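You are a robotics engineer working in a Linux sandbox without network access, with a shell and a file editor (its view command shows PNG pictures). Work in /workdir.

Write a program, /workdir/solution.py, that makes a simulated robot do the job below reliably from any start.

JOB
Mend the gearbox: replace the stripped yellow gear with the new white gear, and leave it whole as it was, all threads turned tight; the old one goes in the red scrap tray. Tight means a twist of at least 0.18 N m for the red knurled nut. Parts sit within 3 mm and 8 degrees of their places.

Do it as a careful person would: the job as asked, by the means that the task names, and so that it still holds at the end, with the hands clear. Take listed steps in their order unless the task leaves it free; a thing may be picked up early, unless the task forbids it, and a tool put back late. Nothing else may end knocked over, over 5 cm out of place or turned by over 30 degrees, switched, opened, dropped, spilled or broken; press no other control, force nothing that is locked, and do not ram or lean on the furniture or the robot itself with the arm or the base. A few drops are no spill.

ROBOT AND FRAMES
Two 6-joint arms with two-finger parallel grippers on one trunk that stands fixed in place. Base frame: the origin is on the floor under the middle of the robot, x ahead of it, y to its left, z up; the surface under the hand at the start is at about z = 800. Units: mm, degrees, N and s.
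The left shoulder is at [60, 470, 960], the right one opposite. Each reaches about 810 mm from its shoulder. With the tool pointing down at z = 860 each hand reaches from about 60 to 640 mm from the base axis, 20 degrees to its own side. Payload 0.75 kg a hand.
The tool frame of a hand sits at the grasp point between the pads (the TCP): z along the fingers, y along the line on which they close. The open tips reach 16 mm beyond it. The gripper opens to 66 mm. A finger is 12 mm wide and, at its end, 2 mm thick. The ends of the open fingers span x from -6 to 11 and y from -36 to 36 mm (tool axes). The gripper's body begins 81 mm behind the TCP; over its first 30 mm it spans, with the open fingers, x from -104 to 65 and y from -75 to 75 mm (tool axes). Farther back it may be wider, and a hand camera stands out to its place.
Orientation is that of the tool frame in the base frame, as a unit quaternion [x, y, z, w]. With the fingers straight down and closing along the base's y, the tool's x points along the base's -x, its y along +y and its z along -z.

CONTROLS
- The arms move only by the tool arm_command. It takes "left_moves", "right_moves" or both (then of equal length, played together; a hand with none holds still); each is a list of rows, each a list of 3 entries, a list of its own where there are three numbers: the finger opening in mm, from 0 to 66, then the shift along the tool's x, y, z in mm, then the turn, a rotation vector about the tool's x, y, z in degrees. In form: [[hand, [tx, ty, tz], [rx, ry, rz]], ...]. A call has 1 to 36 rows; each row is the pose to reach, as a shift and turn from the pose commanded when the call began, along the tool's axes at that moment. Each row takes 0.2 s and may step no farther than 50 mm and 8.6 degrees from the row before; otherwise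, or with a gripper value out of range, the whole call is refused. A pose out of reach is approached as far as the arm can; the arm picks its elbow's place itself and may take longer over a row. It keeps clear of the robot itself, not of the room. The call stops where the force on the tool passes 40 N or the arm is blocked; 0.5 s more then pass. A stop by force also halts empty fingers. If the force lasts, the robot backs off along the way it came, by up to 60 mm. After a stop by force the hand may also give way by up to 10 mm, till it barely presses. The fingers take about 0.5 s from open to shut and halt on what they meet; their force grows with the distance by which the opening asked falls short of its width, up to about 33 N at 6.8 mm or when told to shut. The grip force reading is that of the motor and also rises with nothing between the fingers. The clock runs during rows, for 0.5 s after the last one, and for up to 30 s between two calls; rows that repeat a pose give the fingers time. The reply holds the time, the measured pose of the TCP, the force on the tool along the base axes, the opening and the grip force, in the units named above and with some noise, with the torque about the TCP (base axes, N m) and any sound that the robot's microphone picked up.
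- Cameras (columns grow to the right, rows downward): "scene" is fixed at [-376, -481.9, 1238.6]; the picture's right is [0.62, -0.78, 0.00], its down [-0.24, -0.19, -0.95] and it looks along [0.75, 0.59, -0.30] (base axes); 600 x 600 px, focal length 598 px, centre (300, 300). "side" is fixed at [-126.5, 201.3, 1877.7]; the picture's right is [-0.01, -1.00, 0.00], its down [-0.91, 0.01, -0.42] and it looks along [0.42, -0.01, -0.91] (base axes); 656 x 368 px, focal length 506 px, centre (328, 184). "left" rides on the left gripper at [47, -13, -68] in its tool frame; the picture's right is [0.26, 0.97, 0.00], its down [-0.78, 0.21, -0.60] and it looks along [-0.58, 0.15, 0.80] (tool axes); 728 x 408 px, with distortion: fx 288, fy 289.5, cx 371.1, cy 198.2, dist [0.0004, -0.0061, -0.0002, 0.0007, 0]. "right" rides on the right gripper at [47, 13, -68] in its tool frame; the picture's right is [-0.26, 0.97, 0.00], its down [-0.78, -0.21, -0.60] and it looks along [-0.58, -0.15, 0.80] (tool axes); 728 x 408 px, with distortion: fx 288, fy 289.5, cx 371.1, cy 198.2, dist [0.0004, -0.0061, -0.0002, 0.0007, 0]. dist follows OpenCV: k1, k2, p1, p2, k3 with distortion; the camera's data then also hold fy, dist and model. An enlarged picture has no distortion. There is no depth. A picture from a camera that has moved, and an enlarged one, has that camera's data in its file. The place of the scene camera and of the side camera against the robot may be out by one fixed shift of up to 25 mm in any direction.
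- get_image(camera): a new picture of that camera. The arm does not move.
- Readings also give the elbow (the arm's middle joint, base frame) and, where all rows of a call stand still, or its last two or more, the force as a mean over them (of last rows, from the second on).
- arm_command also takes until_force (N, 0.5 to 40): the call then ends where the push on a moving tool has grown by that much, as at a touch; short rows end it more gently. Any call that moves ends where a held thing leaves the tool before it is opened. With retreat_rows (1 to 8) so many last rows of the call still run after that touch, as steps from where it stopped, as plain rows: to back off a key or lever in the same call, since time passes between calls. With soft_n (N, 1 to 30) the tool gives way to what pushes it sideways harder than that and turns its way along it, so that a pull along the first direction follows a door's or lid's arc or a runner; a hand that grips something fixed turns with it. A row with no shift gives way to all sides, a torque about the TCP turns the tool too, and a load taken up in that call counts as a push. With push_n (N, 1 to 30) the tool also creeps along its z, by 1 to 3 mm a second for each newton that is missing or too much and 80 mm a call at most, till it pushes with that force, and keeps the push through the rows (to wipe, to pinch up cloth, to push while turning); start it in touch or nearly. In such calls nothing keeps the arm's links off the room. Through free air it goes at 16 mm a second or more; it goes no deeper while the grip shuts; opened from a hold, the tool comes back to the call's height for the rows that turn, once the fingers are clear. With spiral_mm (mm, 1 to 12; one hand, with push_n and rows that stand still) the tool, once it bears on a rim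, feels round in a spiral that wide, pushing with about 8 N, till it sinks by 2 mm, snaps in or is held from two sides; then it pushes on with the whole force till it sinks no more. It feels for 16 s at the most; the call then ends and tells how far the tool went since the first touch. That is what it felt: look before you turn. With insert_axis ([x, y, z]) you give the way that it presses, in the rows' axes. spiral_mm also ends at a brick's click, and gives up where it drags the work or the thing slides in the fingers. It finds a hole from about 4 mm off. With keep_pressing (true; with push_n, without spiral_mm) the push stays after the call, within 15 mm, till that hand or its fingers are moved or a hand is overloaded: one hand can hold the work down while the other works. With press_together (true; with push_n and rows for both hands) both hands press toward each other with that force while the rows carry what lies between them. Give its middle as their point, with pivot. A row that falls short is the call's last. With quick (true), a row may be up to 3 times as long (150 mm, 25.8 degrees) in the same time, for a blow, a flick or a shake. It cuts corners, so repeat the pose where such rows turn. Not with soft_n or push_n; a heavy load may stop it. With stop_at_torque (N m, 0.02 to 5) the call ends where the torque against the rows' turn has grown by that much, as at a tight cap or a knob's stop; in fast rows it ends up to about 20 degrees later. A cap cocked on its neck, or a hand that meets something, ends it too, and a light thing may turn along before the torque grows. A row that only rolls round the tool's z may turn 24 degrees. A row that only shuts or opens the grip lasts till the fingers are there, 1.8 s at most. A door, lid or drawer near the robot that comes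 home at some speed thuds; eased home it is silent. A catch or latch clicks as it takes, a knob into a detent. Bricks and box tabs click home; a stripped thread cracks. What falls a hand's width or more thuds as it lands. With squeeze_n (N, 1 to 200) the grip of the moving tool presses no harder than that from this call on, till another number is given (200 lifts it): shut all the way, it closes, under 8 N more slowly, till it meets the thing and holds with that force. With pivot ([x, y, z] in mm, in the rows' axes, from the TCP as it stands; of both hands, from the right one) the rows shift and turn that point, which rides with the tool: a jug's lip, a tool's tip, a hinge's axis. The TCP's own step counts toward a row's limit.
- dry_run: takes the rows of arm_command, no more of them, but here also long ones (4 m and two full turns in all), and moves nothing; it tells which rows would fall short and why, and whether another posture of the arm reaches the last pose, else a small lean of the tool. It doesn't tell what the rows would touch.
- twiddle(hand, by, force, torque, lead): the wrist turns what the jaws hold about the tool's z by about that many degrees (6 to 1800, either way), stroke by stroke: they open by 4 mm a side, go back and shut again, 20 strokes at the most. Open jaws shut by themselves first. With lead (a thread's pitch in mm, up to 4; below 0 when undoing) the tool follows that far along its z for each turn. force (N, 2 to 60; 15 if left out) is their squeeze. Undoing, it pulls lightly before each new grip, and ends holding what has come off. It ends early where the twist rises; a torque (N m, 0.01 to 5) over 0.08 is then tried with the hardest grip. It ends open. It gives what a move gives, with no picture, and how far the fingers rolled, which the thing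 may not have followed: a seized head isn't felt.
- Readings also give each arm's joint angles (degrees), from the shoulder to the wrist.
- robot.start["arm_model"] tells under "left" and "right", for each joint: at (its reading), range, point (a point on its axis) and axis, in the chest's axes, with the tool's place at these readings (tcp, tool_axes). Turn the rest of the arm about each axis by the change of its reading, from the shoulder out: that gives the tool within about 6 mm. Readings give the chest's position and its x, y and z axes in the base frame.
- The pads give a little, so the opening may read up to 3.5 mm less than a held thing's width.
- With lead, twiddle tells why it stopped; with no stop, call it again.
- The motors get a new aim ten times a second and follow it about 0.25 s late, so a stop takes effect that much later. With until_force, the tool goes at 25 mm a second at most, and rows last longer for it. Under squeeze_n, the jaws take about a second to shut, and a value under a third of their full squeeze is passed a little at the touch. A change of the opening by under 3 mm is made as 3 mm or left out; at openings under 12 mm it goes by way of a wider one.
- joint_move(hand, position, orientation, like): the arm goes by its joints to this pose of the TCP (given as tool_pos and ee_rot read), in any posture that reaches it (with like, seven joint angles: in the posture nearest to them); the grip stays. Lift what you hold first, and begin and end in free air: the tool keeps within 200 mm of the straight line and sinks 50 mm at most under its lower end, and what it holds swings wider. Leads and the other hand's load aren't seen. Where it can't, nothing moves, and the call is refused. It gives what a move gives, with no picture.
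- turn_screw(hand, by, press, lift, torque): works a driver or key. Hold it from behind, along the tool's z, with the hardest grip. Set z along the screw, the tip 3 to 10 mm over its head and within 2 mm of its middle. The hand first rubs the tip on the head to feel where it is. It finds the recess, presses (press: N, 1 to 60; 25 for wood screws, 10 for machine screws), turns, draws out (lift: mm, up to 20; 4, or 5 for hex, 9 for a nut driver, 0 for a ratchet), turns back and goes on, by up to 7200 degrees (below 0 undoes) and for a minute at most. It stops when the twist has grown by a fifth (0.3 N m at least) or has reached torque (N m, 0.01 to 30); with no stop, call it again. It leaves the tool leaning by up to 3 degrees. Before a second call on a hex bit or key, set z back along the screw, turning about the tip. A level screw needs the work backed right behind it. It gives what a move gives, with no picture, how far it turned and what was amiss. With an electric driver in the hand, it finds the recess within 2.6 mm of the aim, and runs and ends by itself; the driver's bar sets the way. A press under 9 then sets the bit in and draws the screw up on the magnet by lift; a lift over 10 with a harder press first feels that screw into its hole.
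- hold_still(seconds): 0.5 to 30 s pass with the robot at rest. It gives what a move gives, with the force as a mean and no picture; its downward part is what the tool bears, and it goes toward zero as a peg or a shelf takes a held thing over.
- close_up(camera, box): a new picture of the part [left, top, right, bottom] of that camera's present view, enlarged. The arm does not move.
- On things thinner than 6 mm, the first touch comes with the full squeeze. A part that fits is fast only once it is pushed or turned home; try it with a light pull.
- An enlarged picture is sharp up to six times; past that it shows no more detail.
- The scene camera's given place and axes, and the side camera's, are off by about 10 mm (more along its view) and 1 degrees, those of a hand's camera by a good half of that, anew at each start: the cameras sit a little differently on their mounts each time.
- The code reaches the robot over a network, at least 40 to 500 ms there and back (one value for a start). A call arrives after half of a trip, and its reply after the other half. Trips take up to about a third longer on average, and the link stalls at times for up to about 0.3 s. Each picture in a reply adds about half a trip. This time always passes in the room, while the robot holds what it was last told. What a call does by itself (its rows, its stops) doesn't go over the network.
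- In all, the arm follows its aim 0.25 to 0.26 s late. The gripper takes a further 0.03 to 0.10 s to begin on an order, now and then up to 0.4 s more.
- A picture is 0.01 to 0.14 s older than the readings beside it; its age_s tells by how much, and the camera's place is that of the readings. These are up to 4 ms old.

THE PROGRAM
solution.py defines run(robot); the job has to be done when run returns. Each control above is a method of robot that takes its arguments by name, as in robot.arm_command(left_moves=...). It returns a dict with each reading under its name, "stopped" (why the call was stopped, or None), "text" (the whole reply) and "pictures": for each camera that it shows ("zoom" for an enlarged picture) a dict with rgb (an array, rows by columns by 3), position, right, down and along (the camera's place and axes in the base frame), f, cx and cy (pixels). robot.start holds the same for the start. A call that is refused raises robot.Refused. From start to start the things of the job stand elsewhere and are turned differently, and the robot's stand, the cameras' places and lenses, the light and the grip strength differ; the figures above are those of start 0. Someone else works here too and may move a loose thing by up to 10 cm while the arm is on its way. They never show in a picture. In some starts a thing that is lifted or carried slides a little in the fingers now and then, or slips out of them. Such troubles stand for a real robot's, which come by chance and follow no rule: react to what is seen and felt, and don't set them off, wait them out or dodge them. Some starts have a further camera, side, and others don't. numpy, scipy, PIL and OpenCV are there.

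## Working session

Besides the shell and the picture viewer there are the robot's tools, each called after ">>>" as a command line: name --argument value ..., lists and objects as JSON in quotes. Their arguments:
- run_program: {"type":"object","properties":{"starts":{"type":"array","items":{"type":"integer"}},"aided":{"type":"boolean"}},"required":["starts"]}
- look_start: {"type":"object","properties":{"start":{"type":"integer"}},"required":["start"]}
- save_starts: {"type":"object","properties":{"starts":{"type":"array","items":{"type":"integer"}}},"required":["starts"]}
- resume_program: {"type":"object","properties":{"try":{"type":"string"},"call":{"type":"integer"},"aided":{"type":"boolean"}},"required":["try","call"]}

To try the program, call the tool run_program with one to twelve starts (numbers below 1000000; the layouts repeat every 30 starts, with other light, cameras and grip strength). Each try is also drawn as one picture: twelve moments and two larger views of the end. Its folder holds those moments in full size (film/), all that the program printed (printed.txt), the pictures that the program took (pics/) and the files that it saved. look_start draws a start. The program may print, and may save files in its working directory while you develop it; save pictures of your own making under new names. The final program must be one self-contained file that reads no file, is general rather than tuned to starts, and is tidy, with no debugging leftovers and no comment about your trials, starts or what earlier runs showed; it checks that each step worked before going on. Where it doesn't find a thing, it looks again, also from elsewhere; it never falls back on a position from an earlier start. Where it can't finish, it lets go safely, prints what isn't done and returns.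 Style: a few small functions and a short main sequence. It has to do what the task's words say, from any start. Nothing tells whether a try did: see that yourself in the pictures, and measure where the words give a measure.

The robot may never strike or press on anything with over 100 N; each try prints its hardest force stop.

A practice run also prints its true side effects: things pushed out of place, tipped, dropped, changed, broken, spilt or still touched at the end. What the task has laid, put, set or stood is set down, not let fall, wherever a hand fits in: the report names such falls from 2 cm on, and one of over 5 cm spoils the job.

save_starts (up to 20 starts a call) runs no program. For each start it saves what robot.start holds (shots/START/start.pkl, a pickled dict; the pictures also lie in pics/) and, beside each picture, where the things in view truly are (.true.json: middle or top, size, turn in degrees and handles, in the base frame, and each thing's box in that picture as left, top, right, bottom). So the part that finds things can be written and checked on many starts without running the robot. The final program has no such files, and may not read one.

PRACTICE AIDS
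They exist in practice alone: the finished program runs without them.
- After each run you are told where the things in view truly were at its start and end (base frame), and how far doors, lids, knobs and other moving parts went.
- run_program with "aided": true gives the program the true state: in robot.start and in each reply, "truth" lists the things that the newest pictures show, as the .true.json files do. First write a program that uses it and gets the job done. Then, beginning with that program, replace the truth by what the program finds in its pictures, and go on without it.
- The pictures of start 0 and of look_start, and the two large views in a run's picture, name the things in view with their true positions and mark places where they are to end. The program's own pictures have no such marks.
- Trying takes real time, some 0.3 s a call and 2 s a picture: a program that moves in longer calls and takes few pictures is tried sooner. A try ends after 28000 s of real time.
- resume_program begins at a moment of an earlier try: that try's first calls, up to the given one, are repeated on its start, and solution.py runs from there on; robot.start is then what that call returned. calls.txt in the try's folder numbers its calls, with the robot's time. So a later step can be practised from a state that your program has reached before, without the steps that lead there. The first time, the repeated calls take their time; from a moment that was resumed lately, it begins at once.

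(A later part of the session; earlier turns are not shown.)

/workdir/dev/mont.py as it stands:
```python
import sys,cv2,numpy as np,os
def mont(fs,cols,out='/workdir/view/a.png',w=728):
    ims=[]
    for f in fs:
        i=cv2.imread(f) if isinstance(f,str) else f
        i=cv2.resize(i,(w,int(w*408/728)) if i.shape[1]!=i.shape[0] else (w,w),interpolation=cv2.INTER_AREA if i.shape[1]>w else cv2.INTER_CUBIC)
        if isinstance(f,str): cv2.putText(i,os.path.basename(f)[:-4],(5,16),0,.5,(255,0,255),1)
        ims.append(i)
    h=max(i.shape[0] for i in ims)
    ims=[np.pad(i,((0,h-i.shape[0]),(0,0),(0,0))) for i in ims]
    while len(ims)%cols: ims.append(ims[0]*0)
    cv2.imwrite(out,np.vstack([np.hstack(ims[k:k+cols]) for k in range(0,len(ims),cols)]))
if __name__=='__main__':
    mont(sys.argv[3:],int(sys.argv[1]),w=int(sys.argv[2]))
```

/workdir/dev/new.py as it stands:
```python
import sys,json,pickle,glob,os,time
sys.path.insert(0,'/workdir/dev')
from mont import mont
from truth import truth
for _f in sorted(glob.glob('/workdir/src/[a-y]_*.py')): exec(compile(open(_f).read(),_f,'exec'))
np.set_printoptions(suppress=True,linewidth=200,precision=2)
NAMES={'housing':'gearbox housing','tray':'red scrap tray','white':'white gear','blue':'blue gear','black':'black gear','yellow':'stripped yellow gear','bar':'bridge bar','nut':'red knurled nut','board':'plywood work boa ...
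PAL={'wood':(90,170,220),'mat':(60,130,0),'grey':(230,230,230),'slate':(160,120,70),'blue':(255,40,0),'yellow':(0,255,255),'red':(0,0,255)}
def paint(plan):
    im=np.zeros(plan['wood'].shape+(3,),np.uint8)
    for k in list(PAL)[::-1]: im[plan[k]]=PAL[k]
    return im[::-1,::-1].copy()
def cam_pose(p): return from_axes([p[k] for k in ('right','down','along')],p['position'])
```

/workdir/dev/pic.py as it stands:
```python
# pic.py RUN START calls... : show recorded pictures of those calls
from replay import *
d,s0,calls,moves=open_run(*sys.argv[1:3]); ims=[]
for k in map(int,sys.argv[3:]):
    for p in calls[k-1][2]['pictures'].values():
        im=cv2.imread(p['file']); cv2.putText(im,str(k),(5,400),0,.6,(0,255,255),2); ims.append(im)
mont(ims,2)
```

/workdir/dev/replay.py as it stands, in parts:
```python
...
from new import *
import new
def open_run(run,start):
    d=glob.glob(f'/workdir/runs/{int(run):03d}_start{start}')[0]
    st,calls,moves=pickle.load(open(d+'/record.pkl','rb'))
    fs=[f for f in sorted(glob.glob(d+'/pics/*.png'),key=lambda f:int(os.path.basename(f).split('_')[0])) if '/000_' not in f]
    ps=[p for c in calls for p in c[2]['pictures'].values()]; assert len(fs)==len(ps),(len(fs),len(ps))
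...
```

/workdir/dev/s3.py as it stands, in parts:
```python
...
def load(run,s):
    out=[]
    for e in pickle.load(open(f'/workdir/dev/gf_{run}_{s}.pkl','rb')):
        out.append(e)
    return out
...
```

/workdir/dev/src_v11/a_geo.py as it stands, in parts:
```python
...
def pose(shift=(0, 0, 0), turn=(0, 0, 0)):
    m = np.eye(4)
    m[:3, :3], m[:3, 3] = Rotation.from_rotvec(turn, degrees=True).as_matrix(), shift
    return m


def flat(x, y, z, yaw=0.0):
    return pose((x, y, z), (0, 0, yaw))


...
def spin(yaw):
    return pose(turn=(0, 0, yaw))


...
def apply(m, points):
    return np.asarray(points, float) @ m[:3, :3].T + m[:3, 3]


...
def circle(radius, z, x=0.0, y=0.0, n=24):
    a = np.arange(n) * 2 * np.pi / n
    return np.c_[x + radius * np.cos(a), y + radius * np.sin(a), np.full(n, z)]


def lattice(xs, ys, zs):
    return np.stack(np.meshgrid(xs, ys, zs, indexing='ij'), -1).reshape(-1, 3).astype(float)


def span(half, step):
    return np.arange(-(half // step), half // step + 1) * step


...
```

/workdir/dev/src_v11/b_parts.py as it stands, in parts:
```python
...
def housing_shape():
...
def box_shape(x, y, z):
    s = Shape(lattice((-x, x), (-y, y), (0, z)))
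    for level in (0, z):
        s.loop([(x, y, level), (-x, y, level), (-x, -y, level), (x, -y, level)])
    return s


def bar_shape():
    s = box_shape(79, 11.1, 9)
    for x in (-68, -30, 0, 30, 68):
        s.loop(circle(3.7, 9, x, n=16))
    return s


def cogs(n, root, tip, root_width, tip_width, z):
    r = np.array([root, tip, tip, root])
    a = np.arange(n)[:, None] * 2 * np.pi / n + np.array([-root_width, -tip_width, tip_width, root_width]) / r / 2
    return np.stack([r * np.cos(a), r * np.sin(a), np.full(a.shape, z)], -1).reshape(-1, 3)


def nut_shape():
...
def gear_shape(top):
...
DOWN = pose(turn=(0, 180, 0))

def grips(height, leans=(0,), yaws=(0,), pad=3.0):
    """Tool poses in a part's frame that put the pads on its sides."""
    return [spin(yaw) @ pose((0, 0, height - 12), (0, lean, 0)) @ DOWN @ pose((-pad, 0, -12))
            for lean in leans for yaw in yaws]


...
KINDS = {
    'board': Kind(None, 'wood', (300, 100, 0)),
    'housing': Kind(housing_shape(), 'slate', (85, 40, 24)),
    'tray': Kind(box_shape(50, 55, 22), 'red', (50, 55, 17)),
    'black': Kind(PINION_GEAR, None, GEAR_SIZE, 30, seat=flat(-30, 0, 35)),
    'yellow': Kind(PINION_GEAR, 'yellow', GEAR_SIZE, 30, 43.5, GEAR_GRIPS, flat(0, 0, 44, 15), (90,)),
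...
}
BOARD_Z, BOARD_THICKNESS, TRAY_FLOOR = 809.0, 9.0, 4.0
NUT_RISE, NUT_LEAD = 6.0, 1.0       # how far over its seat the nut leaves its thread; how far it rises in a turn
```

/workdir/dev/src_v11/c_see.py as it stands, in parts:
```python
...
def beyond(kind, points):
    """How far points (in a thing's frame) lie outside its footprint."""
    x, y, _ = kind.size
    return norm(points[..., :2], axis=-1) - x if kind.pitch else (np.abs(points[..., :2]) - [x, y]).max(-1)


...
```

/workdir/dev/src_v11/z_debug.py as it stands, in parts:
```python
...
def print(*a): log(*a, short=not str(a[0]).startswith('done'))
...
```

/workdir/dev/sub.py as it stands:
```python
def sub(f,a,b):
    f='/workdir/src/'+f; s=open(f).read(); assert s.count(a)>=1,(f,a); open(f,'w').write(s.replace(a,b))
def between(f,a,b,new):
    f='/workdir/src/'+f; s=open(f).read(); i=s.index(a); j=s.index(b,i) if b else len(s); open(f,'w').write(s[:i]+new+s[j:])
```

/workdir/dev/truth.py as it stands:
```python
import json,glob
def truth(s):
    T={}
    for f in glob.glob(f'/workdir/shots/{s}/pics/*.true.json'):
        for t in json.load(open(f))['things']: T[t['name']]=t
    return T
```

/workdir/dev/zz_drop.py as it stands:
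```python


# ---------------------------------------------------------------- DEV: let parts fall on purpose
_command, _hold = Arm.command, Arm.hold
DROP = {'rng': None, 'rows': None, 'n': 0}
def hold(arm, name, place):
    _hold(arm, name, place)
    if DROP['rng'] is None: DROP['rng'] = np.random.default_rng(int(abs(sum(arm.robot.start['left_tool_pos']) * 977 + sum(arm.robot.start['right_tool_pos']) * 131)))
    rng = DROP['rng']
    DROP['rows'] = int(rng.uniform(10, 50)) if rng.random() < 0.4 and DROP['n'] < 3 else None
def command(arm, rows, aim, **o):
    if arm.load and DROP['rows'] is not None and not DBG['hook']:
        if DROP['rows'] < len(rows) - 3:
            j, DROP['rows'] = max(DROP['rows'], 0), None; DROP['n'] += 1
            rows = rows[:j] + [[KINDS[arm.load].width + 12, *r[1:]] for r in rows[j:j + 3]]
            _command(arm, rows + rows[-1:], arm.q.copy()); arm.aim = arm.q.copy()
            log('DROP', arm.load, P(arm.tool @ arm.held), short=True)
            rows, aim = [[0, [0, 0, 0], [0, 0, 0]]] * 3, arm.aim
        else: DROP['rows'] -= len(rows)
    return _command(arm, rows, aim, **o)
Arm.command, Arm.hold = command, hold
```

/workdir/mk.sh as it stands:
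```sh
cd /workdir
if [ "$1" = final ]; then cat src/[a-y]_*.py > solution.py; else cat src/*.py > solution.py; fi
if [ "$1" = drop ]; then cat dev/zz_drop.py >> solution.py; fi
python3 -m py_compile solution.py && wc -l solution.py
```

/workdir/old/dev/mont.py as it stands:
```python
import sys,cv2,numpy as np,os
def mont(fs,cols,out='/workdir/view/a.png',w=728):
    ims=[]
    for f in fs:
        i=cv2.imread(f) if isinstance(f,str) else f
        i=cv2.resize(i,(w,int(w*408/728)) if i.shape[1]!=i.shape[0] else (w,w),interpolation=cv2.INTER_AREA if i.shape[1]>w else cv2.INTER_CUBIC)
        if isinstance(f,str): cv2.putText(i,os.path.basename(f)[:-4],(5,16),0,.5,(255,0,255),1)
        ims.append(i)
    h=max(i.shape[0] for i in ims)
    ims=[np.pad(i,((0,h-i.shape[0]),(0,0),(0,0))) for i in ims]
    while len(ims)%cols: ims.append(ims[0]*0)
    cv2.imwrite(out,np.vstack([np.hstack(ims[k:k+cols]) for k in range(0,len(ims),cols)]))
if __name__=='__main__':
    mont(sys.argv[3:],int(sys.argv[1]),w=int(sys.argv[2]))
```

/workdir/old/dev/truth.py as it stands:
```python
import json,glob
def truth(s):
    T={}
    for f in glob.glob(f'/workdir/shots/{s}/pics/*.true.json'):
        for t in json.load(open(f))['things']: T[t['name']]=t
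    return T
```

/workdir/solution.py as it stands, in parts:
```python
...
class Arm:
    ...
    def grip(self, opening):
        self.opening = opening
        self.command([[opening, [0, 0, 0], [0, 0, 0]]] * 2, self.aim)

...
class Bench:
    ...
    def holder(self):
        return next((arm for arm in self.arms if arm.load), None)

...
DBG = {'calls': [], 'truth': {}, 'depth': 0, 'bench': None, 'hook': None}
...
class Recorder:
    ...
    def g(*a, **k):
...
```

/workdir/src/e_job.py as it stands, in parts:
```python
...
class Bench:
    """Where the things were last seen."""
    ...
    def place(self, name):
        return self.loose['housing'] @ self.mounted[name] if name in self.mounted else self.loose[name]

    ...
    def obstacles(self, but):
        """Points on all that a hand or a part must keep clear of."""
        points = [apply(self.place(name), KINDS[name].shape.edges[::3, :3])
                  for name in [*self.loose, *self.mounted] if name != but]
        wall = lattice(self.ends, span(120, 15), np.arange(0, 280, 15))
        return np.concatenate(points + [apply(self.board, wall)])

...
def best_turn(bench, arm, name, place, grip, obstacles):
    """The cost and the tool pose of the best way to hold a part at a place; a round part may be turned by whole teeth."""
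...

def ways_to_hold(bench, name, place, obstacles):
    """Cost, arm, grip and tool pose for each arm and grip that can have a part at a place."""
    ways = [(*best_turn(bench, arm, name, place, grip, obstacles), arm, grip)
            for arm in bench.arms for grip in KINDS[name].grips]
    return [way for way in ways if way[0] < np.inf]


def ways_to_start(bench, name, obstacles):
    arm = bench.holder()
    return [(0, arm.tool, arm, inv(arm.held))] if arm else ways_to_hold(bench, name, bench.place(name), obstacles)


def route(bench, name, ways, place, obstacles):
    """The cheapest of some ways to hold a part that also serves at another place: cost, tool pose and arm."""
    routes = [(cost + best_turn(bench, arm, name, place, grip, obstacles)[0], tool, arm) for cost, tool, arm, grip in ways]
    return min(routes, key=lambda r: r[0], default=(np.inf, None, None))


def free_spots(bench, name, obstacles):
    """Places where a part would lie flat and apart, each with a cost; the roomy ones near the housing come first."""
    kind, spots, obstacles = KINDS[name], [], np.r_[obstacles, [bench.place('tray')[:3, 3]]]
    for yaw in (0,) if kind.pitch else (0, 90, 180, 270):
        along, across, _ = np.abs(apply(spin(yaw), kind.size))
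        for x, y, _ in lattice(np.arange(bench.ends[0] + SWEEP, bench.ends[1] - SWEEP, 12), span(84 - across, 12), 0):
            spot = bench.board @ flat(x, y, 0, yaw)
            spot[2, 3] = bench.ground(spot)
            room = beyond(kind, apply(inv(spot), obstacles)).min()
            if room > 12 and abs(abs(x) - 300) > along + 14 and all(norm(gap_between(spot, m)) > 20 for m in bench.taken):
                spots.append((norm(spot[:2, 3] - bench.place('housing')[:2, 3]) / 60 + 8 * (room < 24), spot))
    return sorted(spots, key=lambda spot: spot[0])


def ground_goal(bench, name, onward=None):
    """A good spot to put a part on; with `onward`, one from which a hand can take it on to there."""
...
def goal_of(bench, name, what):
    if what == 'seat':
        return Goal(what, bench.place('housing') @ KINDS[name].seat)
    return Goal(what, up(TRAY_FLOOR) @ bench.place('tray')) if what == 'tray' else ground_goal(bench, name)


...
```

```bash
cd /workdir && export OMP_NUM_THREADS=1 && cat > dev/d4.py <<'E'
# plan-only: how often is a part that someone moves left with no grip?
from new import *
class R: pass
rng=np.random.default_rng(0); tot={}
for s in map(int,sys.argv[1:]):
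    r=R(); r.start=pickle.load(open(f'/workdir/shots/{s}/start.pkl','rb')); T=truth(s); b=Bench(r); t0=time.time()
    f=lambda n:flat(*T[NAMES[n]]['centre'][:2],809,T[NAMES[n]]['yaw'])
    b.board=f('board')@spin(180); b.ends=np.array([-600,322+(s*7)%50]); b.loose={n:f(n) for n in ('housing','tray','white')}; o='%2d'%s
    for name,what in (('nut','ground'),('bar','ground'),('blue','ground'),('yellow','tray'),('white','seat'),('blue','seat'),('bar','seat'),('nut','seat')):
        if what=='seat':
            p0=b.loose[name]; ob=b.obstacles(name); n=0; bad=[]; kind=KINDS[name]; low=ob[ob[:,2]<840]
            for k in range(200):
                a=rng.uniform(0,6.28); d=rng.uniform(55,100); p=pose((d*np.cos(a),d*np.sin(a),0))@p0
                pts=apply(inv(b.board)@p,lattice((-kind.size[0],kind.size[0]),(-kind.size[1],kind.size[1]),0))
                on=p0[2,3]>805
                if on and (np.abs(pts[:,:2])>[300,100]).any() or not on and (np.abs(pts[:,0]).min()<300 or pts[:,1].max()>115): continue
                if beyond(kind,apply(inv(p),low)).min()<8 or beyond(KINDS['tray'],apply(inv(b.loose['tray']),p[:3,3]))<0 or beyond(KINDS['housing'],apply(inv(b.loose['housing']),p[:3,3]))<0: continue
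                n+=1
                if not ways_to_hold(b,name,p,ob): bad.append('R' if not ways_to_hold(b,name,p,np.zeros((1,3))) else 'W' if ways_to_hold(b,name,p,ob[np.abs(apply(inv(b.board),ob)[:,0])<320]) else 'O')
                if n>=20: break
            o+=' |%s(%d,%d) %s'%(name[:3],*p0[:2,3],''.join(sorted(bad)))
            for c in 'RWO': tot[name,c]=tot.get((name,c),0)+bad.count(c)/max(n,1)
        for k in range(3):
            goal,ob=goal_of(b,name,what),b.obstacles(name); st=ways_to_start(b,name,ob)
            if route(b,name,st,goal.place,ob)[0]==np.inf: goal=ground_goal(b,name,goal.place)
            b.mounted.pop(name,None); b.loose.pop(name,None)
            if goal.what=='seat': b.mounted[name]=KINDS[name].seat
            else: b.loose[name]=goal.place
            if goal.what==what: break
    print(o,flush=True)
print({k:round(v/(len(sys.argv)-1),3) for k,v in tot.items() if v})
E
(python3 dev/d4.py $(seq 0 14) > /tmp/a.txt 2>&1 &  python3 dev/d4.py $(seq 15 29) > /tmp/b.txt 2>&1; wait); cat /tmp/a.txt /tmp/b.txt
```

```text
 0 |whi(316,196)  |blu(420,-391)  |bar(300,16) OOO |nut(312,-331) 
 1 |whi(433,236)  |blu(352,199)  |bar(313,-3) OOOOO |nut(341,259) 
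 2 |whi(309,131)  |blu(274,-227)  |bar(252,48) OO |nut(284,-166) 
 3 |whi(317,246)  |blu(421,244)  |bar(307,-53) OOO |nut(443,171) 
 4 |whi(432,29)  |blu(361,3)  |bar(356,-200)  |nut(388,-79) O
 5 |whi(316,211)  |blu(279,-305)  |bar(339,295)  |nut(399,187) 
 6 |whi(299,76)  |blu(274,-7)  |bar(317,-501) OO |nut(392,-60) 
 7 |whi(252,159)  |blu(260,70)  |bar(320,-338) OOO |nut(344,202) 
 8 |whi(352,131)  |blu(380,-170)  |bar(431,107) O |nut(439,-132) 
 9 |whi(334,140)  |blu(382,-304)  |bar(441,-365)  |nut(322,-315) 
10 |whi(322,257)  |blu(335,181)  |bar(443,253)  |nut(323,121) 
11 |whi(369,185)  |blu(329,42)  |bar(449,-425)  |nut(329,-377) 
12 |whi(305,145)  |blu(263,-9)  |bar(316,-418)  |nut(264,62) 
13 |whi(275,154)  |blu(393,356)  |bar(262,317)  |nut(279,41) 
14 |whi(380,144)  |blu(261,-347)  |bar(267,168)  |nut(269,-131) 
{('bar', 'O'): 0.07, ('nut', 'O'): 0.003}
15 |whi(434,131)  |blu(294,0)  |bar(342,336) WWWWWWWWWWWWWWW |nut(282,252) 
16 |whi(343,182)  |blu(445,-404)  |bar(313,39)  |nut(325,-344) 
17 |whi(316,169)  |blu(270,-143)  |bar(321,-409) OO |nut(285,-72) 
18 |whi(317,235)  |blu(393,208)  |bar(454,255)  |nut(452,135) 
19 |whi(422,171)  |blu(450,-84)  |bar(383,285) WW |nut(337,225) 
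20 |whi(415,146)  |blu(400,-414)  |bar(386,-342) OOO |nut(353,220) 
21 |whi(331,35)  |blu(383,-13)  |bar(335,-481) OOOO |nut(275,-205) 
22 |whi(302,179)  |blu(437,-227)  |bar(379,-360)  |nut(341,-229) 
23 |whi(249,270)  |blu(259,193)  |bar(341,279)  |nut(260,121) 
24 |whi(416,199)  |blu(485,-121)  |bar(480,-408)  |nut(362,-346) 
25 |whi(380,232)  |blu(336,-348)  |bar(306,154)  |nut(448,-116) 
26 |whi(347,204)  |blu(265,-47)  |bar(248,228)  |nut(274,109) 
27 |whi(472,-30)  |blu(433,-150)  |bar(460,124) O |nut(313,-144) 
28 |whi(254,151)  |blu(300,-273)  |bar(254,277)  |nut(376,195) 
29 |whi(423,11)  |blu(278,-322)  |bar(302,194)  |nut(398,122) 
{('bar', 'W'): 0.093, ('bar', 'O'): 0.033}
```

```bash
cd /workdir && export OMP_NUM_THREADS=1 && python3 - <<'E'
import sys; sys.path.insert(0,'dev')
from sub import *
sub('e_job.py','''                spots.append((norm(spot[:2, 3] - bench.place('housing')[:2, 3]) / 60 + 8 * (room < 24), spot))
''','''                way, to_end = norm(spot[:2, 3] - bench.place('housing')[:2, 3]), np.abs(bench.ends - x).min() + along
                spots.append((way / 60 + 8 * (room < 24) + max(200 - to_end, 0) / 10, spot))
''')
E
cat > /tmp/t2.py <<'E'
import re
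s=open('/workdir/dev/d4.py').read()
s=s.replace("rng=np.random","""import new
def ways2(bench,name,place,ob):
    G=[pose((x,0,0))@g for x in (-45,45,0) for g in grips(17,span(20,10),(0,180))] if name=='bar' else grips(KINDS[name].grips[len(KINDS[name].grips)//2][2,3],span(30,10),(0,15))
    return [1 for arm in bench.arms for g in G if best_turn(bench,arm,name,place,g,ob)[0]<np.inf]
rng=np.random""")
s=s.replace("bad.append('R'","bad.append('+' if ways2(b,name,p,ob) else 'R'").replace("'RWO'","'RWO+'")
open('/workdir/dev/d5.py','w').write(s)
E
python3 /tmp/t2.py; (python3 dev/d5.py $(seq 0 14) > /tmp/a.txt 2>&1 &  python3 dev/d5.py $(seq 15 29) > /tmp/b.txt 2>&1; wait); cat /tmp/a.txt /tmp/b.txt
```

```text
Still running in the background as job /tmp/bash_jobs.1000/0c22189d0d02 (pid 11416).
```

```bash
cd /workdir && export OMP_NUM_THREADS=1; cat /tmp/a.txt /tmp/b.txt; grep -n "find -> nut" runs/029_start170/log.txt | grep -E "\(4[45][0-9]\.[0-9] [0-9]" | head; python3 dev/pic.py 29 170 415 416
```

```text
 0 |whi(316,196)  |blu(420,-391)  |bar(300,16) +++ |nut(312,-331) 
 1 |whi(433,236)  |blu(376,175)  |bar(313,-3) ++++OO |nut(353,235) 
 2 |whi(309,131)  |blu(274,-227)  |bar(252,48) + |nut(284,-166) 
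 3 |whi(317,246)  |blu(384,220)  |bar(307,-53) +++ |nut(443,171) 
 4 |whi(432,29)  |blu(361,3)  |bar(356,-200)  |nut(388,-79) ++
 5 |whi(316,211)  |blu(387,-89)  |bar(339,-341) +O |nut(399,187) 
 6 |whi(299,76)  |blu(274,-7)  |bar(317,-501) O |nut(392,-60) 
 7 |whi(252,159)  |blu(260,70)  |bar(320,-338) ++O |nut(344,202) 
 8 |whi(352,131)  |blu(380,-170)  |bar(431,107) +O |nut(439,-132) 
 9 |whi(334,140)  |blu(369,-364)  |bar(441,-365)  |nut(322,-315) 
10 |whi(322,257)  |blu(335,181)  |bar(443,253)  |nut(323,121) 
11 |whi(369,185)  |blu(329,42)  |bar(449,-425)  |nut(329,-377) 
12 |whi(305,145)  |blu(263,-9)  |bar(316,-418) ++++ |nut(264,62) 
13 |whi(275,154)  |blu(393,344)  |bar(262,317) + |nut(279,41) 
14 |whi(380,144)  |blu(261,-347)  |bar(267,168)  |nut(269,-131) 
{('bar', 'O'): 0.02, ('bar', '+'): 0.075, ('nut', '+'): 0.007}
15 |whi(434,131)  |blu(294,0)  |bar(414,288) + |nut(282,252) 
16 |whi(343,182)  |blu(445,-404)  |bar(313,39)  |nut(325,-344) 
17 |whi(316,169)  |blu(270,-143)  |bar(321,-409) +++++OO |nut(285,-72) 
18 |whi(317,235)  |blu(393,208)  |bar(454,255)  |nut(452,135) 
19 |whi(422,171)  |blu(450,-84) O |bar(394,-337) ++OO |nut(337,213) 
20 |whi(415,146)  |blu(327,-403)  |bar(386,-342) ++O |nut(353,220) 
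21 |whi(331,35)  |blu(383,-13)  |bar(335,-481) +OO |nut(275,-205) 
22 |whi(302,179)  |blu(437,-227)  |bar(379,-360)  |nut(341,-229) 
23 |whi(249,270)  |blu(259,193)  |bar(341,279)  |nut(260,121) 
24 |whi(416,199)  |blu(485,-121)  |bar(480,-408)  |nut(362,-346) 
25 |whi(380,232)  |blu(336,-348)  |bar(306,154)  |nut(448,-116) 
26 |whi(347,204)  |blu(265,-47)  |bar(248,228) + |nut(274,109) 
27 |whi(472,-30)  |blu(315,-349)  |bar(460,124) ++ |nut(313,-144) 
28 |whi(254,151)  |blu(288,-273)  |bar(254,277)  |nut(376,195) 
29 |whi(423,11)  |blu(278,-322)  |bar(314,206)  |nut(398,122) 
{('blue', 'O'): 0.004, ('bar', 'O'): 0.023, ('bar', '+'): 0.047}
323:416   find -> nut 0.24 (451.7 23.6 800.8 y-87.7 t0.3) d[ 1.7  1.6 -8.2]
```

View /workdir/view/a.png

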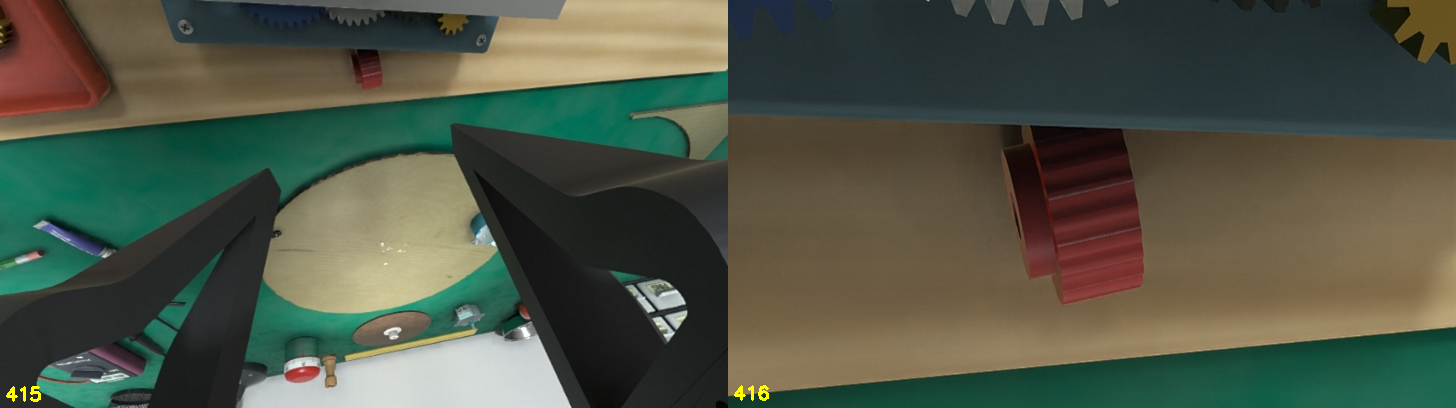

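```bash
cd /workdir && grep -vE "spots|level|find -> box" runs/026_start55/log.txt | awk '$1>=300' | cut -c1-150 | grep -E "slip_on nut|touch|release|check_mounted|tighten|twist|held nut|STOPPED" | head -60
```

```text
300    touch [-0.5  0.6 -2.3  0.2  0.1  0.1] F[ 3.  -2.9  0.4] M0.04 w42.6
301    touch [-0.1  0.8 -7.2  0.  -0.   0.2] F[-2.8  4.6 -4.3] M0.01 w42.6
302    touch [-0.5  0.7 -5.9 -0.2  0.   0. ] F[-0.2 -1.3 -1.7] M0.04 w42.6
303    touch [-0.1  0.7 -3.7 -0.1 -0.2 -0.1] F[-1.8  1.6 -1.3] M0.04 w42.6
305   release -> (371.6 0.2 852.2 y148.1 t0.5)
309   check_mounted -> white -0.8 T(368 -2 853 y72 t0 @309) T(368 -1 809 y-108 t0 @309)
337    touch [ 0.4  0.2  1.6  0.2 -0.2  0. ] F[-0.7 -1.  -0.8] M0.03 w42.6
338    touch [ 0.3  0.2  1.1 -0.  -0.4  0. ] F[-1.4 -0.9 -0.8] M0.02 w42.6
339    touch [ 0.5  0.4 -1.1  0.2 -0.3 -0. ] F[ 2.5  3.8 -0.3] M0.01 w42.6
340    touch [ 0.3  0.3 -1.9  0.4 -0.3 -0.2] F[-4.4 -3.8 -1.7] M-0.01 w42.6
342   release -> (354.7 -33.4 862.5 y-93.2 t0.3)
346   check_mounted -> blue -1.0 T(358 -30 862 y-118 t0 @346) T(367 -1 809 y-108 t0 @346)
365    touch [ 0.9 -2.2  1.9 -0.5 -0.4 -0.1] F[ 3.  -3.7  1.9] M0.01 w21.8
366    touch [ 0.2  0.2 -3.4 -0.3 -0.3 -0.1] F[  6.2 -11.1   1.4] M-0.02 w21.8
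367    touch [ 0.3 -0.5 -0.3 -0.3 -0.1 -0.3] F[ 0.2 -1.7 -0.2] M-0.09 w21.8
369   release -> (371.6 -0.5 881.3 y-107.1 t0.2)
372   check_mounted -> bar 0.8 T(367 -2 881 y-108 t0 @372) T(367 -1 809 y-108 t0 @372)
386  slip_on nut
390   held nut (0.3 -0.3 21.7 y60.3 t0.8) change [ 0.3 -0.3  0.1  0.3  0.6  0.4]
394    touch [-0.2 -0.8 -2.6 -0.2  0.1 -0.3] F[-4.4 -7.8 -3.4] M0.07 w25.9
396   release -> (365.4 -3.6 891.6 y-167.4 t0.3)
400   check_mounted -> nut 2.4 T(367 -1 896 y-135 t180 @400) T(367 -1 809 y-108 t0 @400)
400  tighten 
403   check_mounted -> nut 2.0 T(367 -1 896 y-135 t180 @403) T(367 -1 809 y-108 t0 @403)
406   twist 0.08 j5 -12.7 w39.7
407   twist 0.07 j5 -8.8 w39.7
408   twist 0.09 j5 -4.6 w39.7
462  tighten -> False
462  tighten 
466   check_mounted -> nut -3.3 T(368 -3 891 y2 t180 @466) T(368 -3 809 y-109 t0 @466)
469   twist 0.12 j5 -12.5 w40.0
470   twist 0.12 j5 -8.8 w40.0
471   twist 0.05 j5 -4.7 w40.0
472  tighten -> False
472  tighten 
475   check_mounted -> nut -3.3 T(368 -3 891 y2 t180 @475) T(368 -3 809 y-109 t0 @475)
478   twist 0.08 j5 -11.7 w40.0
479   twist 0.11 j5 -7.8 w40.0
480   twist 0.09 j5 -3.6 w40.0
481  tighten -> False
481  tighten 
484   check_mounted -> nut -2.6 T(368 -3 891 y2 t180 @484) T(368 -3 809 y-109 t0 @484)
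487   twist 0.07 j5 -11.7 w40.0
488   twist 0.09 j5 -7.8 w40.0
489   twist 0.09 j5 -3.7 w40.0
490  tighten -> False
490  tighten 
493   check_mounted -> nut -3.3 T(368 -3 891 y2 t180 @493) T(368 -3 809 y-109 t0 @493)
496   twist 0.10 j5 -11.8 w40.0
497   twist 0.08 j5 -7.7 w40.0
498   twist 0.08 j5 -4.0 w40.0
499  tighten -> False
499  tighten 
502   check_mounted -> nut -3.3 T(368 -3 891 y2 t180 @502) T(368 -3 809 y-109 t0 @502)
505   twist 0.10 j5 -11.7 w40.0
506   twist 0.10 j5 -7.7 w40.0
507   twist 0.06 j5 -3.8 w40.0
508  tighten -> False
508  tighten 
515   check_mounted -> nut -3.7 T(368 -3 891 y2 t180 @515) T(368 -3 809 y-109 t0 @515)
```

```bash
cd /workdir && export OMP_NUM_THREADS=1 && python3 - <<'E'
import sys; sys.path.insert(0,'dev')
from sub import *
between('b_parts.py','def grips(','BOARD_Z, BOARD_THICKNESS','''def grips(height, leans=(0,), yaws=(0,), shifts=(0,), pad=3.0):
    """Tool poses in a part's frame that put the pads on its sides."""
    return [spin(yaw) @ pose((x, 0, height - 12), (0, lean, 0)) @ DOWN @ pose((-pad, 0, -12))
            for x in shifts for lean in leans for yaw in yaws]


# size: half length, half width and the height at which the outline is widest; pitch: the angle between teeth;
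# width: what the grip reads on it; grips: the usual ones, then those for tight places;
# seat and tips: its place on the housing and the heights of what goes through it
Kind = namedtuple('Kind', 'shape colour size pitch width grips seat tips', defaults=[None] * 5)
PINION_GEAR, HUB_GEAR = gear_shape(cogs(12, 6.22, 8.72, 2.35, 1.24, 18)), gear_shape(circle(6.95, 18))
GEAR_SIZE, GEAR_GRIPS = (23, 23, 7), [grips(16.5, span(20, 5), (0, 15))]
BAR_GRIPS = [grips(17, span(10, 5), (0, 180)), grips(17, span(20, 10), (0, 180), (-49, 0, 49))]
NUT_GRIPS = [grips(21.5, leans, (0, 15), pad=0) for leans in (span(10, 5), (-20, 20))]
KINDS = {
    'board': Kind(None, 'wood', (300, 100, 0)),
    'housing': Kind(housing_shape(), 'slate', (85, 40, 24)),
    'tray': Kind(box_shape(50, 55, 22), 'red', (50, 55, 17)),
    'black': Kind(PINION_GEAR, None, GEAR_SIZE, 30, seat=flat(-30, 0, 35)),
    'yellow': Kind(PINION_GEAR, 'yellow', GEAR_SIZE, 30, 43.5, GEAR_GRIPS, flat(0, 0, 44, 15), (90,)),
    'white': Kind(PINION_GEAR, 'grey', GEAR_SIZE, 30, 43.5, GEAR_GRIPS, flat(0, 0, 44, 15), (90,)),
    'blue': Kind(HUB_GEAR, 'blue', GEAR_SIZE, 10, 43.5, GEAR_GRIPS, flat(30, 0, 53, 15), (80.5,)),
    'bar': Kind(bar_shape(), 'grey', (79, 11, 7), None, 21.4, BAR_GRIPS, flat(0, 0, 72), (90, 80.5)),
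    'nut': Kind(nut_shape(), 'red', (13.5, 13.5, 11), 15, 25.5, NUT_GRIPS, flat(0, 0, 81), (90,)),
}
''')
between('e_job.py','def ways_to_hold(','def ways_to_start','''def ways_to_hold(bench, name, place, obstacles):
    """Cost, tool pose, arm and grip for each arm and grip that can have a part at a place."""
    for some in KINDS[name].grips:
        ways = [(*best_turn(bench, arm, name, place, grip, obstacles), arm, grip) for arm in bench.arms for grip in some]
        if ways := [way for way in ways if way[0] < np.inf]:
            break
    return ways


''')
E
sh mk.sh; python3 --version; grep -n "GEAR_GRIPS\|\.grips" src/*.py | grep -v Kind; (python3 dev/d3.py 1 4 13 15 > /tmp/a.txt 2>&1 &  python3 dev/d3.py 20 22 25 27 > /tmp/b.txt 2>&1; wait); cat /tmp/a.txt /tmp/b.txt
```

```text
1388 solution.py
Python 3.13.15
src/b_parts.py:100:GEAR_SIZE, GEAR_GRIPS = (23, 23, 7), [grips(16.5, span(20, 5), (0, 15))]
src/e_job.py:219:    for some in KINDS[name].grips:
 1 |nut(353,240) L18 l0 |bar(312,-34) L24 l0 |blu(364,180) L20 l0 |yel R39 l15 |whi L15 l0 |blu L20 l0 |bar L24 l0 |nut L18 l0 33s
 4 |nut(388,-86) R21 l0 |bar(357,-207) R19 l0 |blu(361,-3) R13 l0 |yel R24 l0 |whi R27 l15 |blu R13 l0 |bar R19 l0 |nut R21 l0 26s
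13 |nut(279,34) L19 l0 |bar(262,310) L16 l0 |blu(394,313) L16 l0 |yel L40 l15 |whi L18 l0 |blu L16 l0 |bar L16 l0 |nut L19 l0 31s
15 |nut(282,257) L21 l0 |bar(414,293) L17 l0 |blu(282,-7) L17 l0 |yel L46 l20 |whi L17 l0 |blu L17 l0 |bar L17 l0 |nut L21 l0 26s
20 |nut(365,189) L22 l5 |bar(306,140) L22 l5 |blu(338,-314) R12 l0 |yel R28 l5 |whi L22 l5 |blu R12 l0 |bar L22 l5 |nut L21 l5 30s
22 |nut(329,-224) R21 l0 |bar(379,-355) R16 l0 |blu(413,-247) R13 l0 |yel R24 l0 |whi L27 l15 |blu R13 l0 |bar R16 l0 |nut R21 l0 21s
25 |nut(448,-111) R21 l0 |bar(306,171) L19 l0 |blu(348,-355) R11 l0 |yel R25 l0 |whi L19 l0 |blu R11 l0 |bar L19 l0 |nut R21 l0 30s
27 |nut(433,-145) R21 l0 |bar(460,129) L22 l10 |blu(314,-356) R12 l0 |yel R24 l0 |whi R24 l10 |blu R12 l0 |bar L22 l10 |nut R21 l0 26s
```

```bash
cd /workdir && cat > dev/zz_spare.py <<'E'


# ---------------------------------------------------------------- DEV: force the spare grips
_ways = ways_to_start
def ways_to_start(bench, name, obstacles):
    if name in ('bar', 'nut') and name in bench.loose and not bench.holder() and 'blue' in bench.mounted and 'white' in bench.mounted and DBG.setdefault('forced', []).count(name) < 1:
        some = [g for g in KINDS[name].grips[1] if name == 'nut' or abs(g[0, 3]) > 20]
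        ways = [(*best_turn(bench, arm, name, bench.place(name), grip, obstacles), arm, grip) for arm in bench.arms for grip in some]
        return [w for w in ways if w[0] < np.inf]
    return _ways(bench, name, obstacles)
_take = take
def take(bench, arm, name, tool):
    _take(bench, arm, name, tool)
    if 'blue' in bench.mounted and 'white' in bench.mounted: DBG.setdefault('forced', []).append(name)
E
sh mk.sh; cat dev/zz_spare.py >> solution.py; python3 -m py_compile solution.py; mkdir -p dev/src_v13; cp src/*.py dev/src_v13/
```

```text
1388 solution.py
```

>>> run_program --starts '[181,212,219,226]'

```text
start 181: the program ran to its end; ended at 928 s after 364 calls; force stops 0; side effects: none; picture: runs/031_start181/film.png
truly, at the start (base frame, mm): gearbox housing middle [398.0, 47.0, 854.0], turned -85.0 degrees; black gear middle [395.0, 77.0, 853.0], turned -85.0 degrees; white gear middle [433.0, 236.0, 818.0], turned 9.0 degrees; blue gear middle [401.0, 17.0, 871.0], turned -85.0 degrees; bridge bar middle [398.0, 47.0, 886.0], turned -85.0 degrees; red knurled nut middle [398.0, 47.0, 898.0], turned -85.0 degrees; stripped yellow gear middle [398.0, 47.0, 862.0], turned -85.0 degrees; scrap top [403.0, -142.0, 813.0], turned -91.0 degrees; red scrap tray middle [403.0, -142.0, 820.0], turned -91.0 degrees; plywood work board middle [387.0, 99.0, 804.0], turned -91.0 degrees; super glue tube middle [599.0, -198.0, 805.0], turned 118.0 degrees; black cross connector middle [628.0, -62.0, 810.0], turned -74.0 degrees; super glue tube cap middle [626.0, -184.0, 806.0], turned 118.0 degrees
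truly, at the end (base frame, mm): gearbox housing middle [388.0, 45.0, 854.0], turned -92.0 degrees; black gear middle [389.0, 75.0, 853.0], turned -92.0 degrees; white gear middle [389.0, 45.0, 862.0], turned 118.0 degrees; blue gear middle [388.0, 15.0, 871.0], turned -82.0 degrees; bridge bar middle [389.0, 46.0, 886.0], turned -91.0 degrees; red knurled nut middle [388.0, 45.0, 898.0], turned -151.0 degrees; stripped yellow gear middle [408.0, -141.0, 822.0], turned -78.0 degrees; scrap top [403.0, -141.0, 813.0], turned -91.0 degrees; gearbox leaflet middle [391.0, 638.0, 933.0], turned -93.0 degrees; red scrap tray middle [403.0, -141.0, 820.0], turned -91.0 degrees
truly, parts that move: blue motor shaft turns from 0 (shut) to 360 (open) degrees: 0 at the start, 0 to 0 on the way, 0 at the end
364  calls 364 pictures 100 real 1149 s cpu 146

start 212: the program ran to its end; ended at 883 s after 374 calls; force stops 0; side effects: none; picture: runs/031_start212/film.png
truly, at the start (base frame, mm): gearbox housing middle [361.0, -99.0, 854.0], turned -82.0 degrees; black gear middle [357.0, -70.0, 853.0], turned -82.0 degrees; white gear middle [309.0, 131.0, 818.0], turned 42.0 degrees; blue gear middle [365.0, -129.0, 871.0], turned -82.0 degrees; bridge bar middle [361.0, -99.0, 886.0], turned -82.0 degrees; red knurled nut middle [361.0, -99.0, 898.0], turned -82.0 degrees; stripped yellow gear middle [361.0, -99.0, 862.0], turned -82.0 degrees; scrap top [359.0, -337.0, 813.0], turned -88.0 degrees; plywood work board middle [330.0, -97.0, 804.0], turned -88.0 degrees; red scrap tray middle [359.0, -337.0, 820.0], turned -88.0 degrees; blue motor shaft middle [590.0, 64.0, 835.0], turned to 0.0 degrees (shut 0.0, open 360.0); blue turntable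 motor middle [607.0, 77.0, 817.0], turned 38.0 degrees; big cardboard offcut middle [545.0, 269.0, 802.0], turned -88.0 degrees; black cross connector middle [578.0, -212.0, 810.0], turned -74.0 degrees; super glue tube middle [549.0, -348.0, 805.0], turned 118.0 degrees; super glue tube cap middle [576.0, -334.0, 806.0], turned 118.0 degrees
truly, at the end (base frame, mm): gearbox housing middle [361.0, -99.0, 854.0], turned -82.0 degrees; black gear middle [357.0, -69.0, 853.0], turned -82.0 degrees; white gear middle [361.0, -99.0, 862.0], turned 158.0 degrees; blue gear middle [365.0, -129.0, 871.0], turned -82.0 degrees; bridge bar middle [361.0, -98.0, 886.0], turned -82.0 degrees; red knurled nut middle [361.0, -99.0, 898.0], turned -68.0 degrees; stripped yellow gear middle [359.0, -335.0, 822.0], turned -132.0 degrees; scrap top [359.0, -336.0, 813.0], turned -88.0 degrees; gearbox leaflet middle [320.0, 491.0, 933.0], turned -89.0 degrees; red scrap tray middle [359.0, -336.0, 820.0], turned -88.0 degrees; big cardboard offcut middle [545.0, 269.0, 802.0], turned -88.0 degrees; plywood work board middle [330.0, -97.0, 804.0], turned -88.0 degrees; super glue tube middle [549.0, -348.0, 805.0], turned 118.0 degrees
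truly, parts that move: blue motor shaft turns from 0 (shut) to 360 (open) degrees: 0 at the start, 0 to 0 on the way, 0 at the end
374  calls 374 pictures 100 real 1077 s cpu 137

start 219: the program ran to its end; ended at 933 s after 395 calls; force stops 0; side effects: none; picture: runs/031_start219/film.png
truly, at the start (base frame, mm): gearbox housing middle [402.0, -45.0, 854.0], turned -90.0 degrees; black gear middle [402.0, -15.0, 853.0], turned -90.0 degrees; white gear middle [334.0, 140.0, 818.0], turned -152.0 degrees; blue gear middle [402.0, -75.0, 871.0], turned -90.0 degrees; bridge bar middle [402.0, -45.0, 886.0], turned -90.0 degrees; red knurled nut middle [402.0, -45.0, 898.0], turned -90.0 degrees; stripped yellow gear middle [402.0, -45.0, 862.0], turned -90.0 degrees; scrap top [405.0, -201.0, 813.0], turned -91.0 degrees; red scrap tray middle [405.0, -201.0, 820.0], turned -91.0 degrees; plywood work board middle [389.0, 39.0, 804.0], turned -91.0 degrees; super glue tube middle [599.0, -248.0, 805.0], turned 118.0 degrees; super glue tube cap middle [626.0, -234.0, 806.0], turned 118.0 degrees; black cross connector middle [628.0, -112.0, 810.0], turned -74.0 degrees; blue motor shaft middle [640.0, 164.0, 835.0], turned to 0.0 degrees (shut 0.0, open 360.0)
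truly, at the end (base frame, mm): gearbox housing middle [400.0, -47.0, 854.0], turned -90.0 degrees; black gear middle [400.0, -17.0, 853.0], turned -90.0 degrees; white gear middle [400.0, -47.0, 862.0], turned 149.0 degrees; blue gear middle [400.0, -76.0, 871.0], turned -90.0 degrees; bridge bar middle [400.0, -46.0, 886.0], turned -90.0 degrees; red knurled nut middle [400.0, -47.0, 898.0], turned -93.0 degrees; stripped yellow gear middle [408.0, -197.0, 822.0], turned -136.0 degrees; scrap top [405.0, -201.0, 813.0], turned -91.0 degrees; gearbox leaflet middle [373.0, 575.0, 933.0], turned -89.0 degrees; red scrap tray middle [405.0, -201.0, 820.0], turned -91.0 degrees
truly, parts that move: blue motor shaft turns from 0 (shut) to 360 (open) degrees: 0 at the start, 0 to 0 on the way, 0 at the end
129   MISSING bar [('send', 565), ('command', 558)]
395  calls 395 pictures 101 real 1120 s cpu 139

start 226: the program ran to its end; ended at 962 s after 402 calls; force stops 0; side effects: none; picture: runs/031_start226/film.png
truly, at the start (base frame, mm): gearbox housing middle [391.0, -62.0, 854.0], turned -118.0 degrees; black gear middle [406.0, -35.0, 853.0], turned -118.0 degrees; white gear middle [343.0, 182.0, 818.0], turned 104.0 degrees; blue gear middle [377.0, -88.0, 871.0], turned -118.0 degrees; bridge bar middle [391.0, -62.0, 886.0], turned -118.0 degrees; red knurled nut middle [391.0, -62.0, 898.0], turned -118.0 degrees; stripped yellow gear middle [391.0, -62.0, 862.0], turned -118.0 degrees; scrap top [405.0, -240.0, 813.0], turned -90.0 degrees; red scrap tray middle [405.0, -240.0, 820.0], turned -90.0 degrees; plywood work board middle [385.0, 0.0, 804.0], turned -90.0 degrees; super glue tube middle [599.0, -298.0, 805.0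], turned 118.0 degrees; black cross connector middle [628.0, -162.0, 810.0], turned -74.0 degrees; blue motor shaft middle [640.0, 114.0, 835.0], turned to 0.0 degrees (shut 0.0, open 360.0); super glue tube cap middle [626.0, -284.0, 806.0], turned 118.0 degrees
truly, at the end (base frame, mm): gearbox housing middle [392.0, -61.0, 854.0], turned -119.0 degrees; black gear middle [407.0, -35.0, 853.0], turned -119.0 degrees; white gear middle [392.0, -61.0, 862.0], turned -59.0 degrees; blue gear middle [378.0, -87.0, 871.0], turned -148.0 degrees; bridge bar middle [392.0, -61.0, 886.0], turned -118.0 degrees; red knurled nut middle [392.0, -61.0, 898.0], turned -180.0 degrees; stripped yellow gear middle [412.0, -239.0, 822.0], turned -133.0 degrees; scrap top [410.0, -244.0, 813.0], turned -90.0 degrees; gearbox leaflet middle [387.0, 550.0, 933.0], turned -89.0 degrees; red scrap tray middle [410.0, -244.0, 820.0], turned -90.0 degrees
truly, parts that move: blue motor shaft turns from 0 (shut) to 360 (open) degrees: 0 at the start, 0 to 0 on the way, 0 at the end
298   MISSING None [('slip_on', 1123)]
402  calls 402 pictures 106 real 1174 s cpu 136
```

```bash
cd /workdir; for s in 181 212 219 226; do echo "== $s"; awk '/done: refit the blue/{on=1} on' runs/031_start$s/log.txt | grep -E "take (bar|nut)|held|touch|release|MISSING|check_mounted|tighten" | cut -c1-130 | head -24; done
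```

```text
== 181
231  take bar right tool (314.1 -49.8 826.4 y-90.1 t10.0) 
247   held bar (-44.4 -0.6 26.2 y0.6 t10.0) change [-0.1 -0.6  0.1  0.   0.2  0.4]
252    touch [ 0.5  0.7  0.3  0.1 -0.1  0.1] F[-4.8 -4.9 -2.9] M-0.00 w21.1
253    touch [-0.1 -1.1 -0.7 -0.  -0.1  0.1] F[-7.3 -9.5 -3.3] M0.03 w21.1
254    touch [ 1.   0.   0.2  0.1 -0.1 -0. ] F[4.6 5.7 2.6] M-0.04 w21.1
255    touch [ 1.  -0.1 -2.5  0.1 -0.1 -0. ] F[-2.  -3.8 -2.7] M0.01 w21.1
257   release -> (396.7 51.9 879.8 y-84.2 t0.1)
260   check_mounted -> bar 0.3  
260  take nut left tool (345.6 229.5 829.1 y149.6 t20.0) 
280   held nut (2.9 0.1 21.6 y-0.4 t19.9) change [-1.3  0.1  0.3 -0.9 -0.4 -0. ]
283    touch [ 0.5 -0.5 -2.2 -0.1 -0.2  0. ] F[-0.6 -0.4 -0.7] M-0.09 w25.2
285   release -> (399.3 49.0 895.8 y96.3 t0.2)
289   check_mounted -> nut 6.5  
289  tighten 
292   check_mounted -> nut 6.8  
362   check_mounted -> nut -0.1  
362  tighten -> True
362  done: tighten the nut
== 212
240  take bar right tool (252.4 93.9 827.1 y-88.7 t10.0) 
256   held bar (53.6 0.6 8.8 y0.8 t9.4) change [ 0.8  0.6  0.   0.2 -0.7  0.8]
261    touch [ 0.1  1.1 -1.   0.2 -0.1 -0.2] F[-2.8 -3.1 -2.2] M-0.01 w21.2
262    touch [ 0.8  0.5 -1.8  0.3 -0.4 -0.1] F[-2.1 -2.4 -2.5] M-0.08 w21.2
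264   release -> (358.9 -94.8 881.2 y-82.4 t0.8)
267   check_mounted -> bar -1.2  
267  take nut right tool (278.9 -158.4 829.4 y-178.5 t20.0) 
283   held nut (3.5 -0.5 22.2 y88.4 t21.5) change [-0.1 -0.5 -0.2  1.7  1.4 -1.6]
287    touch [ 0.2  1.1  1.3  0.6 -0.1 -0.1] F[1.7 1.5 2.2] M-0.01 w25.3
288    touch [ 0.5  1.4  1.2  0.7 -0.1 -0.4] F[-0.4 -1.1  1.6] M-0.03 w25.3
289    touch [ 0.7  1.3  1.2  0.6 -0.2 -0.2] F[-0.6 -0.2  1.9] M0.10 w25.3
290    touch [ 0.8  1.3  1.2  0.8 -0.3 -0.2] F[2.  2.2 4.2] M0.03 w25.3
291    touch [-0.8 -0.8 -0.7  0.6 -0.6 -0.2] F[0.8 2.2 0.3] M0.12 w25.3
293   release -> (360.8 -97.2 896.1 y-172.8 t0.2)
297   check_mounted -> nut 6.1  
297  tighten 
300   check_mounted -> nut 6.2  
372   check_mounted -> nut 0.9  
372  tighten -> True
372  done: tighten the nut
== 219
264  take bar right tool (296.2 -83.9 825.3 y-92.4 t0.0) 
279   held bar (-46.9 -0.4 16.3 y0.3 t0.1) change [ 0.8 -0.4  0.1  0.   0.1  0.4]
286    touch [-0.1 -0.3 -0.5  0.1 -0.  -0.1] F[-2.4 -2.9 -1.5] M-0.01 w21.1
287    touch [-0.3 -0.5 -1.5 -0.   0.  -0.1] F[-1.9 -1.8 -1.2] M-0.02 w21.1
289   release -> (397.0 -42.3 881.1 y-89.9 t0.2)
292   check_mounted -> bar 0.1  
292  take nut right tool (294.8 -181.4 829.8 y177.4 t20.0) 
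307   held nut (4.0 -0.2 22.1 y118.3 t20.3) change [ 0.4 -0.2  0.  -0.1  0.4  0. ]
311    touch [ 0.7 -0.   1.1  0.1 -0.   0.1] F[-1.5 -2.9  2.4] M-0.02 w25.1
312    touch [ 0.8 -0.   1.1  0.2 -0.2 -0. ] F[-2.2 -1.4  3.2] M0.00 w25.1
313    touch [ 0.7 -0.1  1.   0.3 -0.3 -0. ] F[-2.  -2.5  1.8] M0.00 w25.1
314    touch [ 0.7 -0.2  0.8  0.4 -0.1 -0.3] F[-1.  -1.2  1.8] M0.00 w25.1
315    touch [ 0.7 -0.9 -1.4  0.4 -0.1 -0.3] F[2.6 1.  3.1] M-0.09 w25.1
317   release -> (400.6 -42.0 897.0 y150.0 t0.7)
321   check_mounted -> nut 6.5  
321  tighten 
324   check_mounted -> nut 6.0  
393   check_mounted -> nut -0.1  
393  tighten -> True
393  done: tighten the nut
== 226
242  take bar right tool (306.8 88.6 824.9 y-90.0 t10.0) 
257   held bar (53.3 -0.2 8.7 y-0.1 t9.9) change [ 0.8 -0.2 -0.1 -0.  -0.2 -0.2]
262    touch [ 0.2 -0.1 -3.5  0.1 -0.2 -0. ] F[3.8 5.7 0. ] M-0.03 w21.1
263    touch [-1.  -1.2 -1.  -0.   0.1 -0. ] F[-7.2 -8.2 -2.7] M-0.07 w21.1
265   release -> (389.2 -58.2 882.1 y-118.1 t0.2)
268   check_mounted -> bar 0.9  
268  take nut right tool (320.4 -359.7 822.7 y-89.3 t20.0) 
286   held nut (5.1 0.0 22.4 y179.9 t21.2) change [ 0.7  0.   1.5 -0.7  1.1  0.2]
289    touch [ 0.6  0.2  0.4  0.2  0.1 -0.4] F[1.9 1.7 4.8] M-0.03 w25.3
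290    touch [ 0.2  0.3  0.1  0.2 -0.1 -0.5] F[2.3 2.9 4.1] M-0.09 w25.3
291    touch [ 0.3  0.3  0.1  0.3 -0.2 -0.5] F[0.4 0.9 5.1] M-0.07 w25.3
292    touch [-0.  -0.4 -2.  -0.  -0.1 -0.2] F[-1.8 -1.9  0. ] M0.02 w25.3
294   release -> (390.1 -58.1 896.0 y61.5 t0.2)
298   check_mounted -> nut 7.8  
298   MISSING None [('slip_on', 1123)]
298  take nut right tool (392.1 -56.7 917.5 y-118.2 t0.0) 
301   check_mounted -> nut 5.7  
311   held nut (0.1 -0.3 19.4 y0.1 t0.6) change [ 0.4 -0.3  0.7  0.7 -0.   0.3]
314    touch [ 1.   1.4  1.   0.3 -0.2  0. ] F[0.6 0.7 3.5] M0.06 w25.1
315    touch [-0.4 -0.8  0.9  0.3 -0.2  0.1] F[-3.6 -4.9 -1.4] M0.06 w25.1
316    touch [-0.1 -0.1 -2.  -0.  -0.3  0.1] F[-2.8 -3.4 -1. ] M0.04 w25.1
318   release -> (389.6 -57.4 896.0 y-118.1 t0.1)
322   check_mounted -> nut 5.7  
322  tighten 
```

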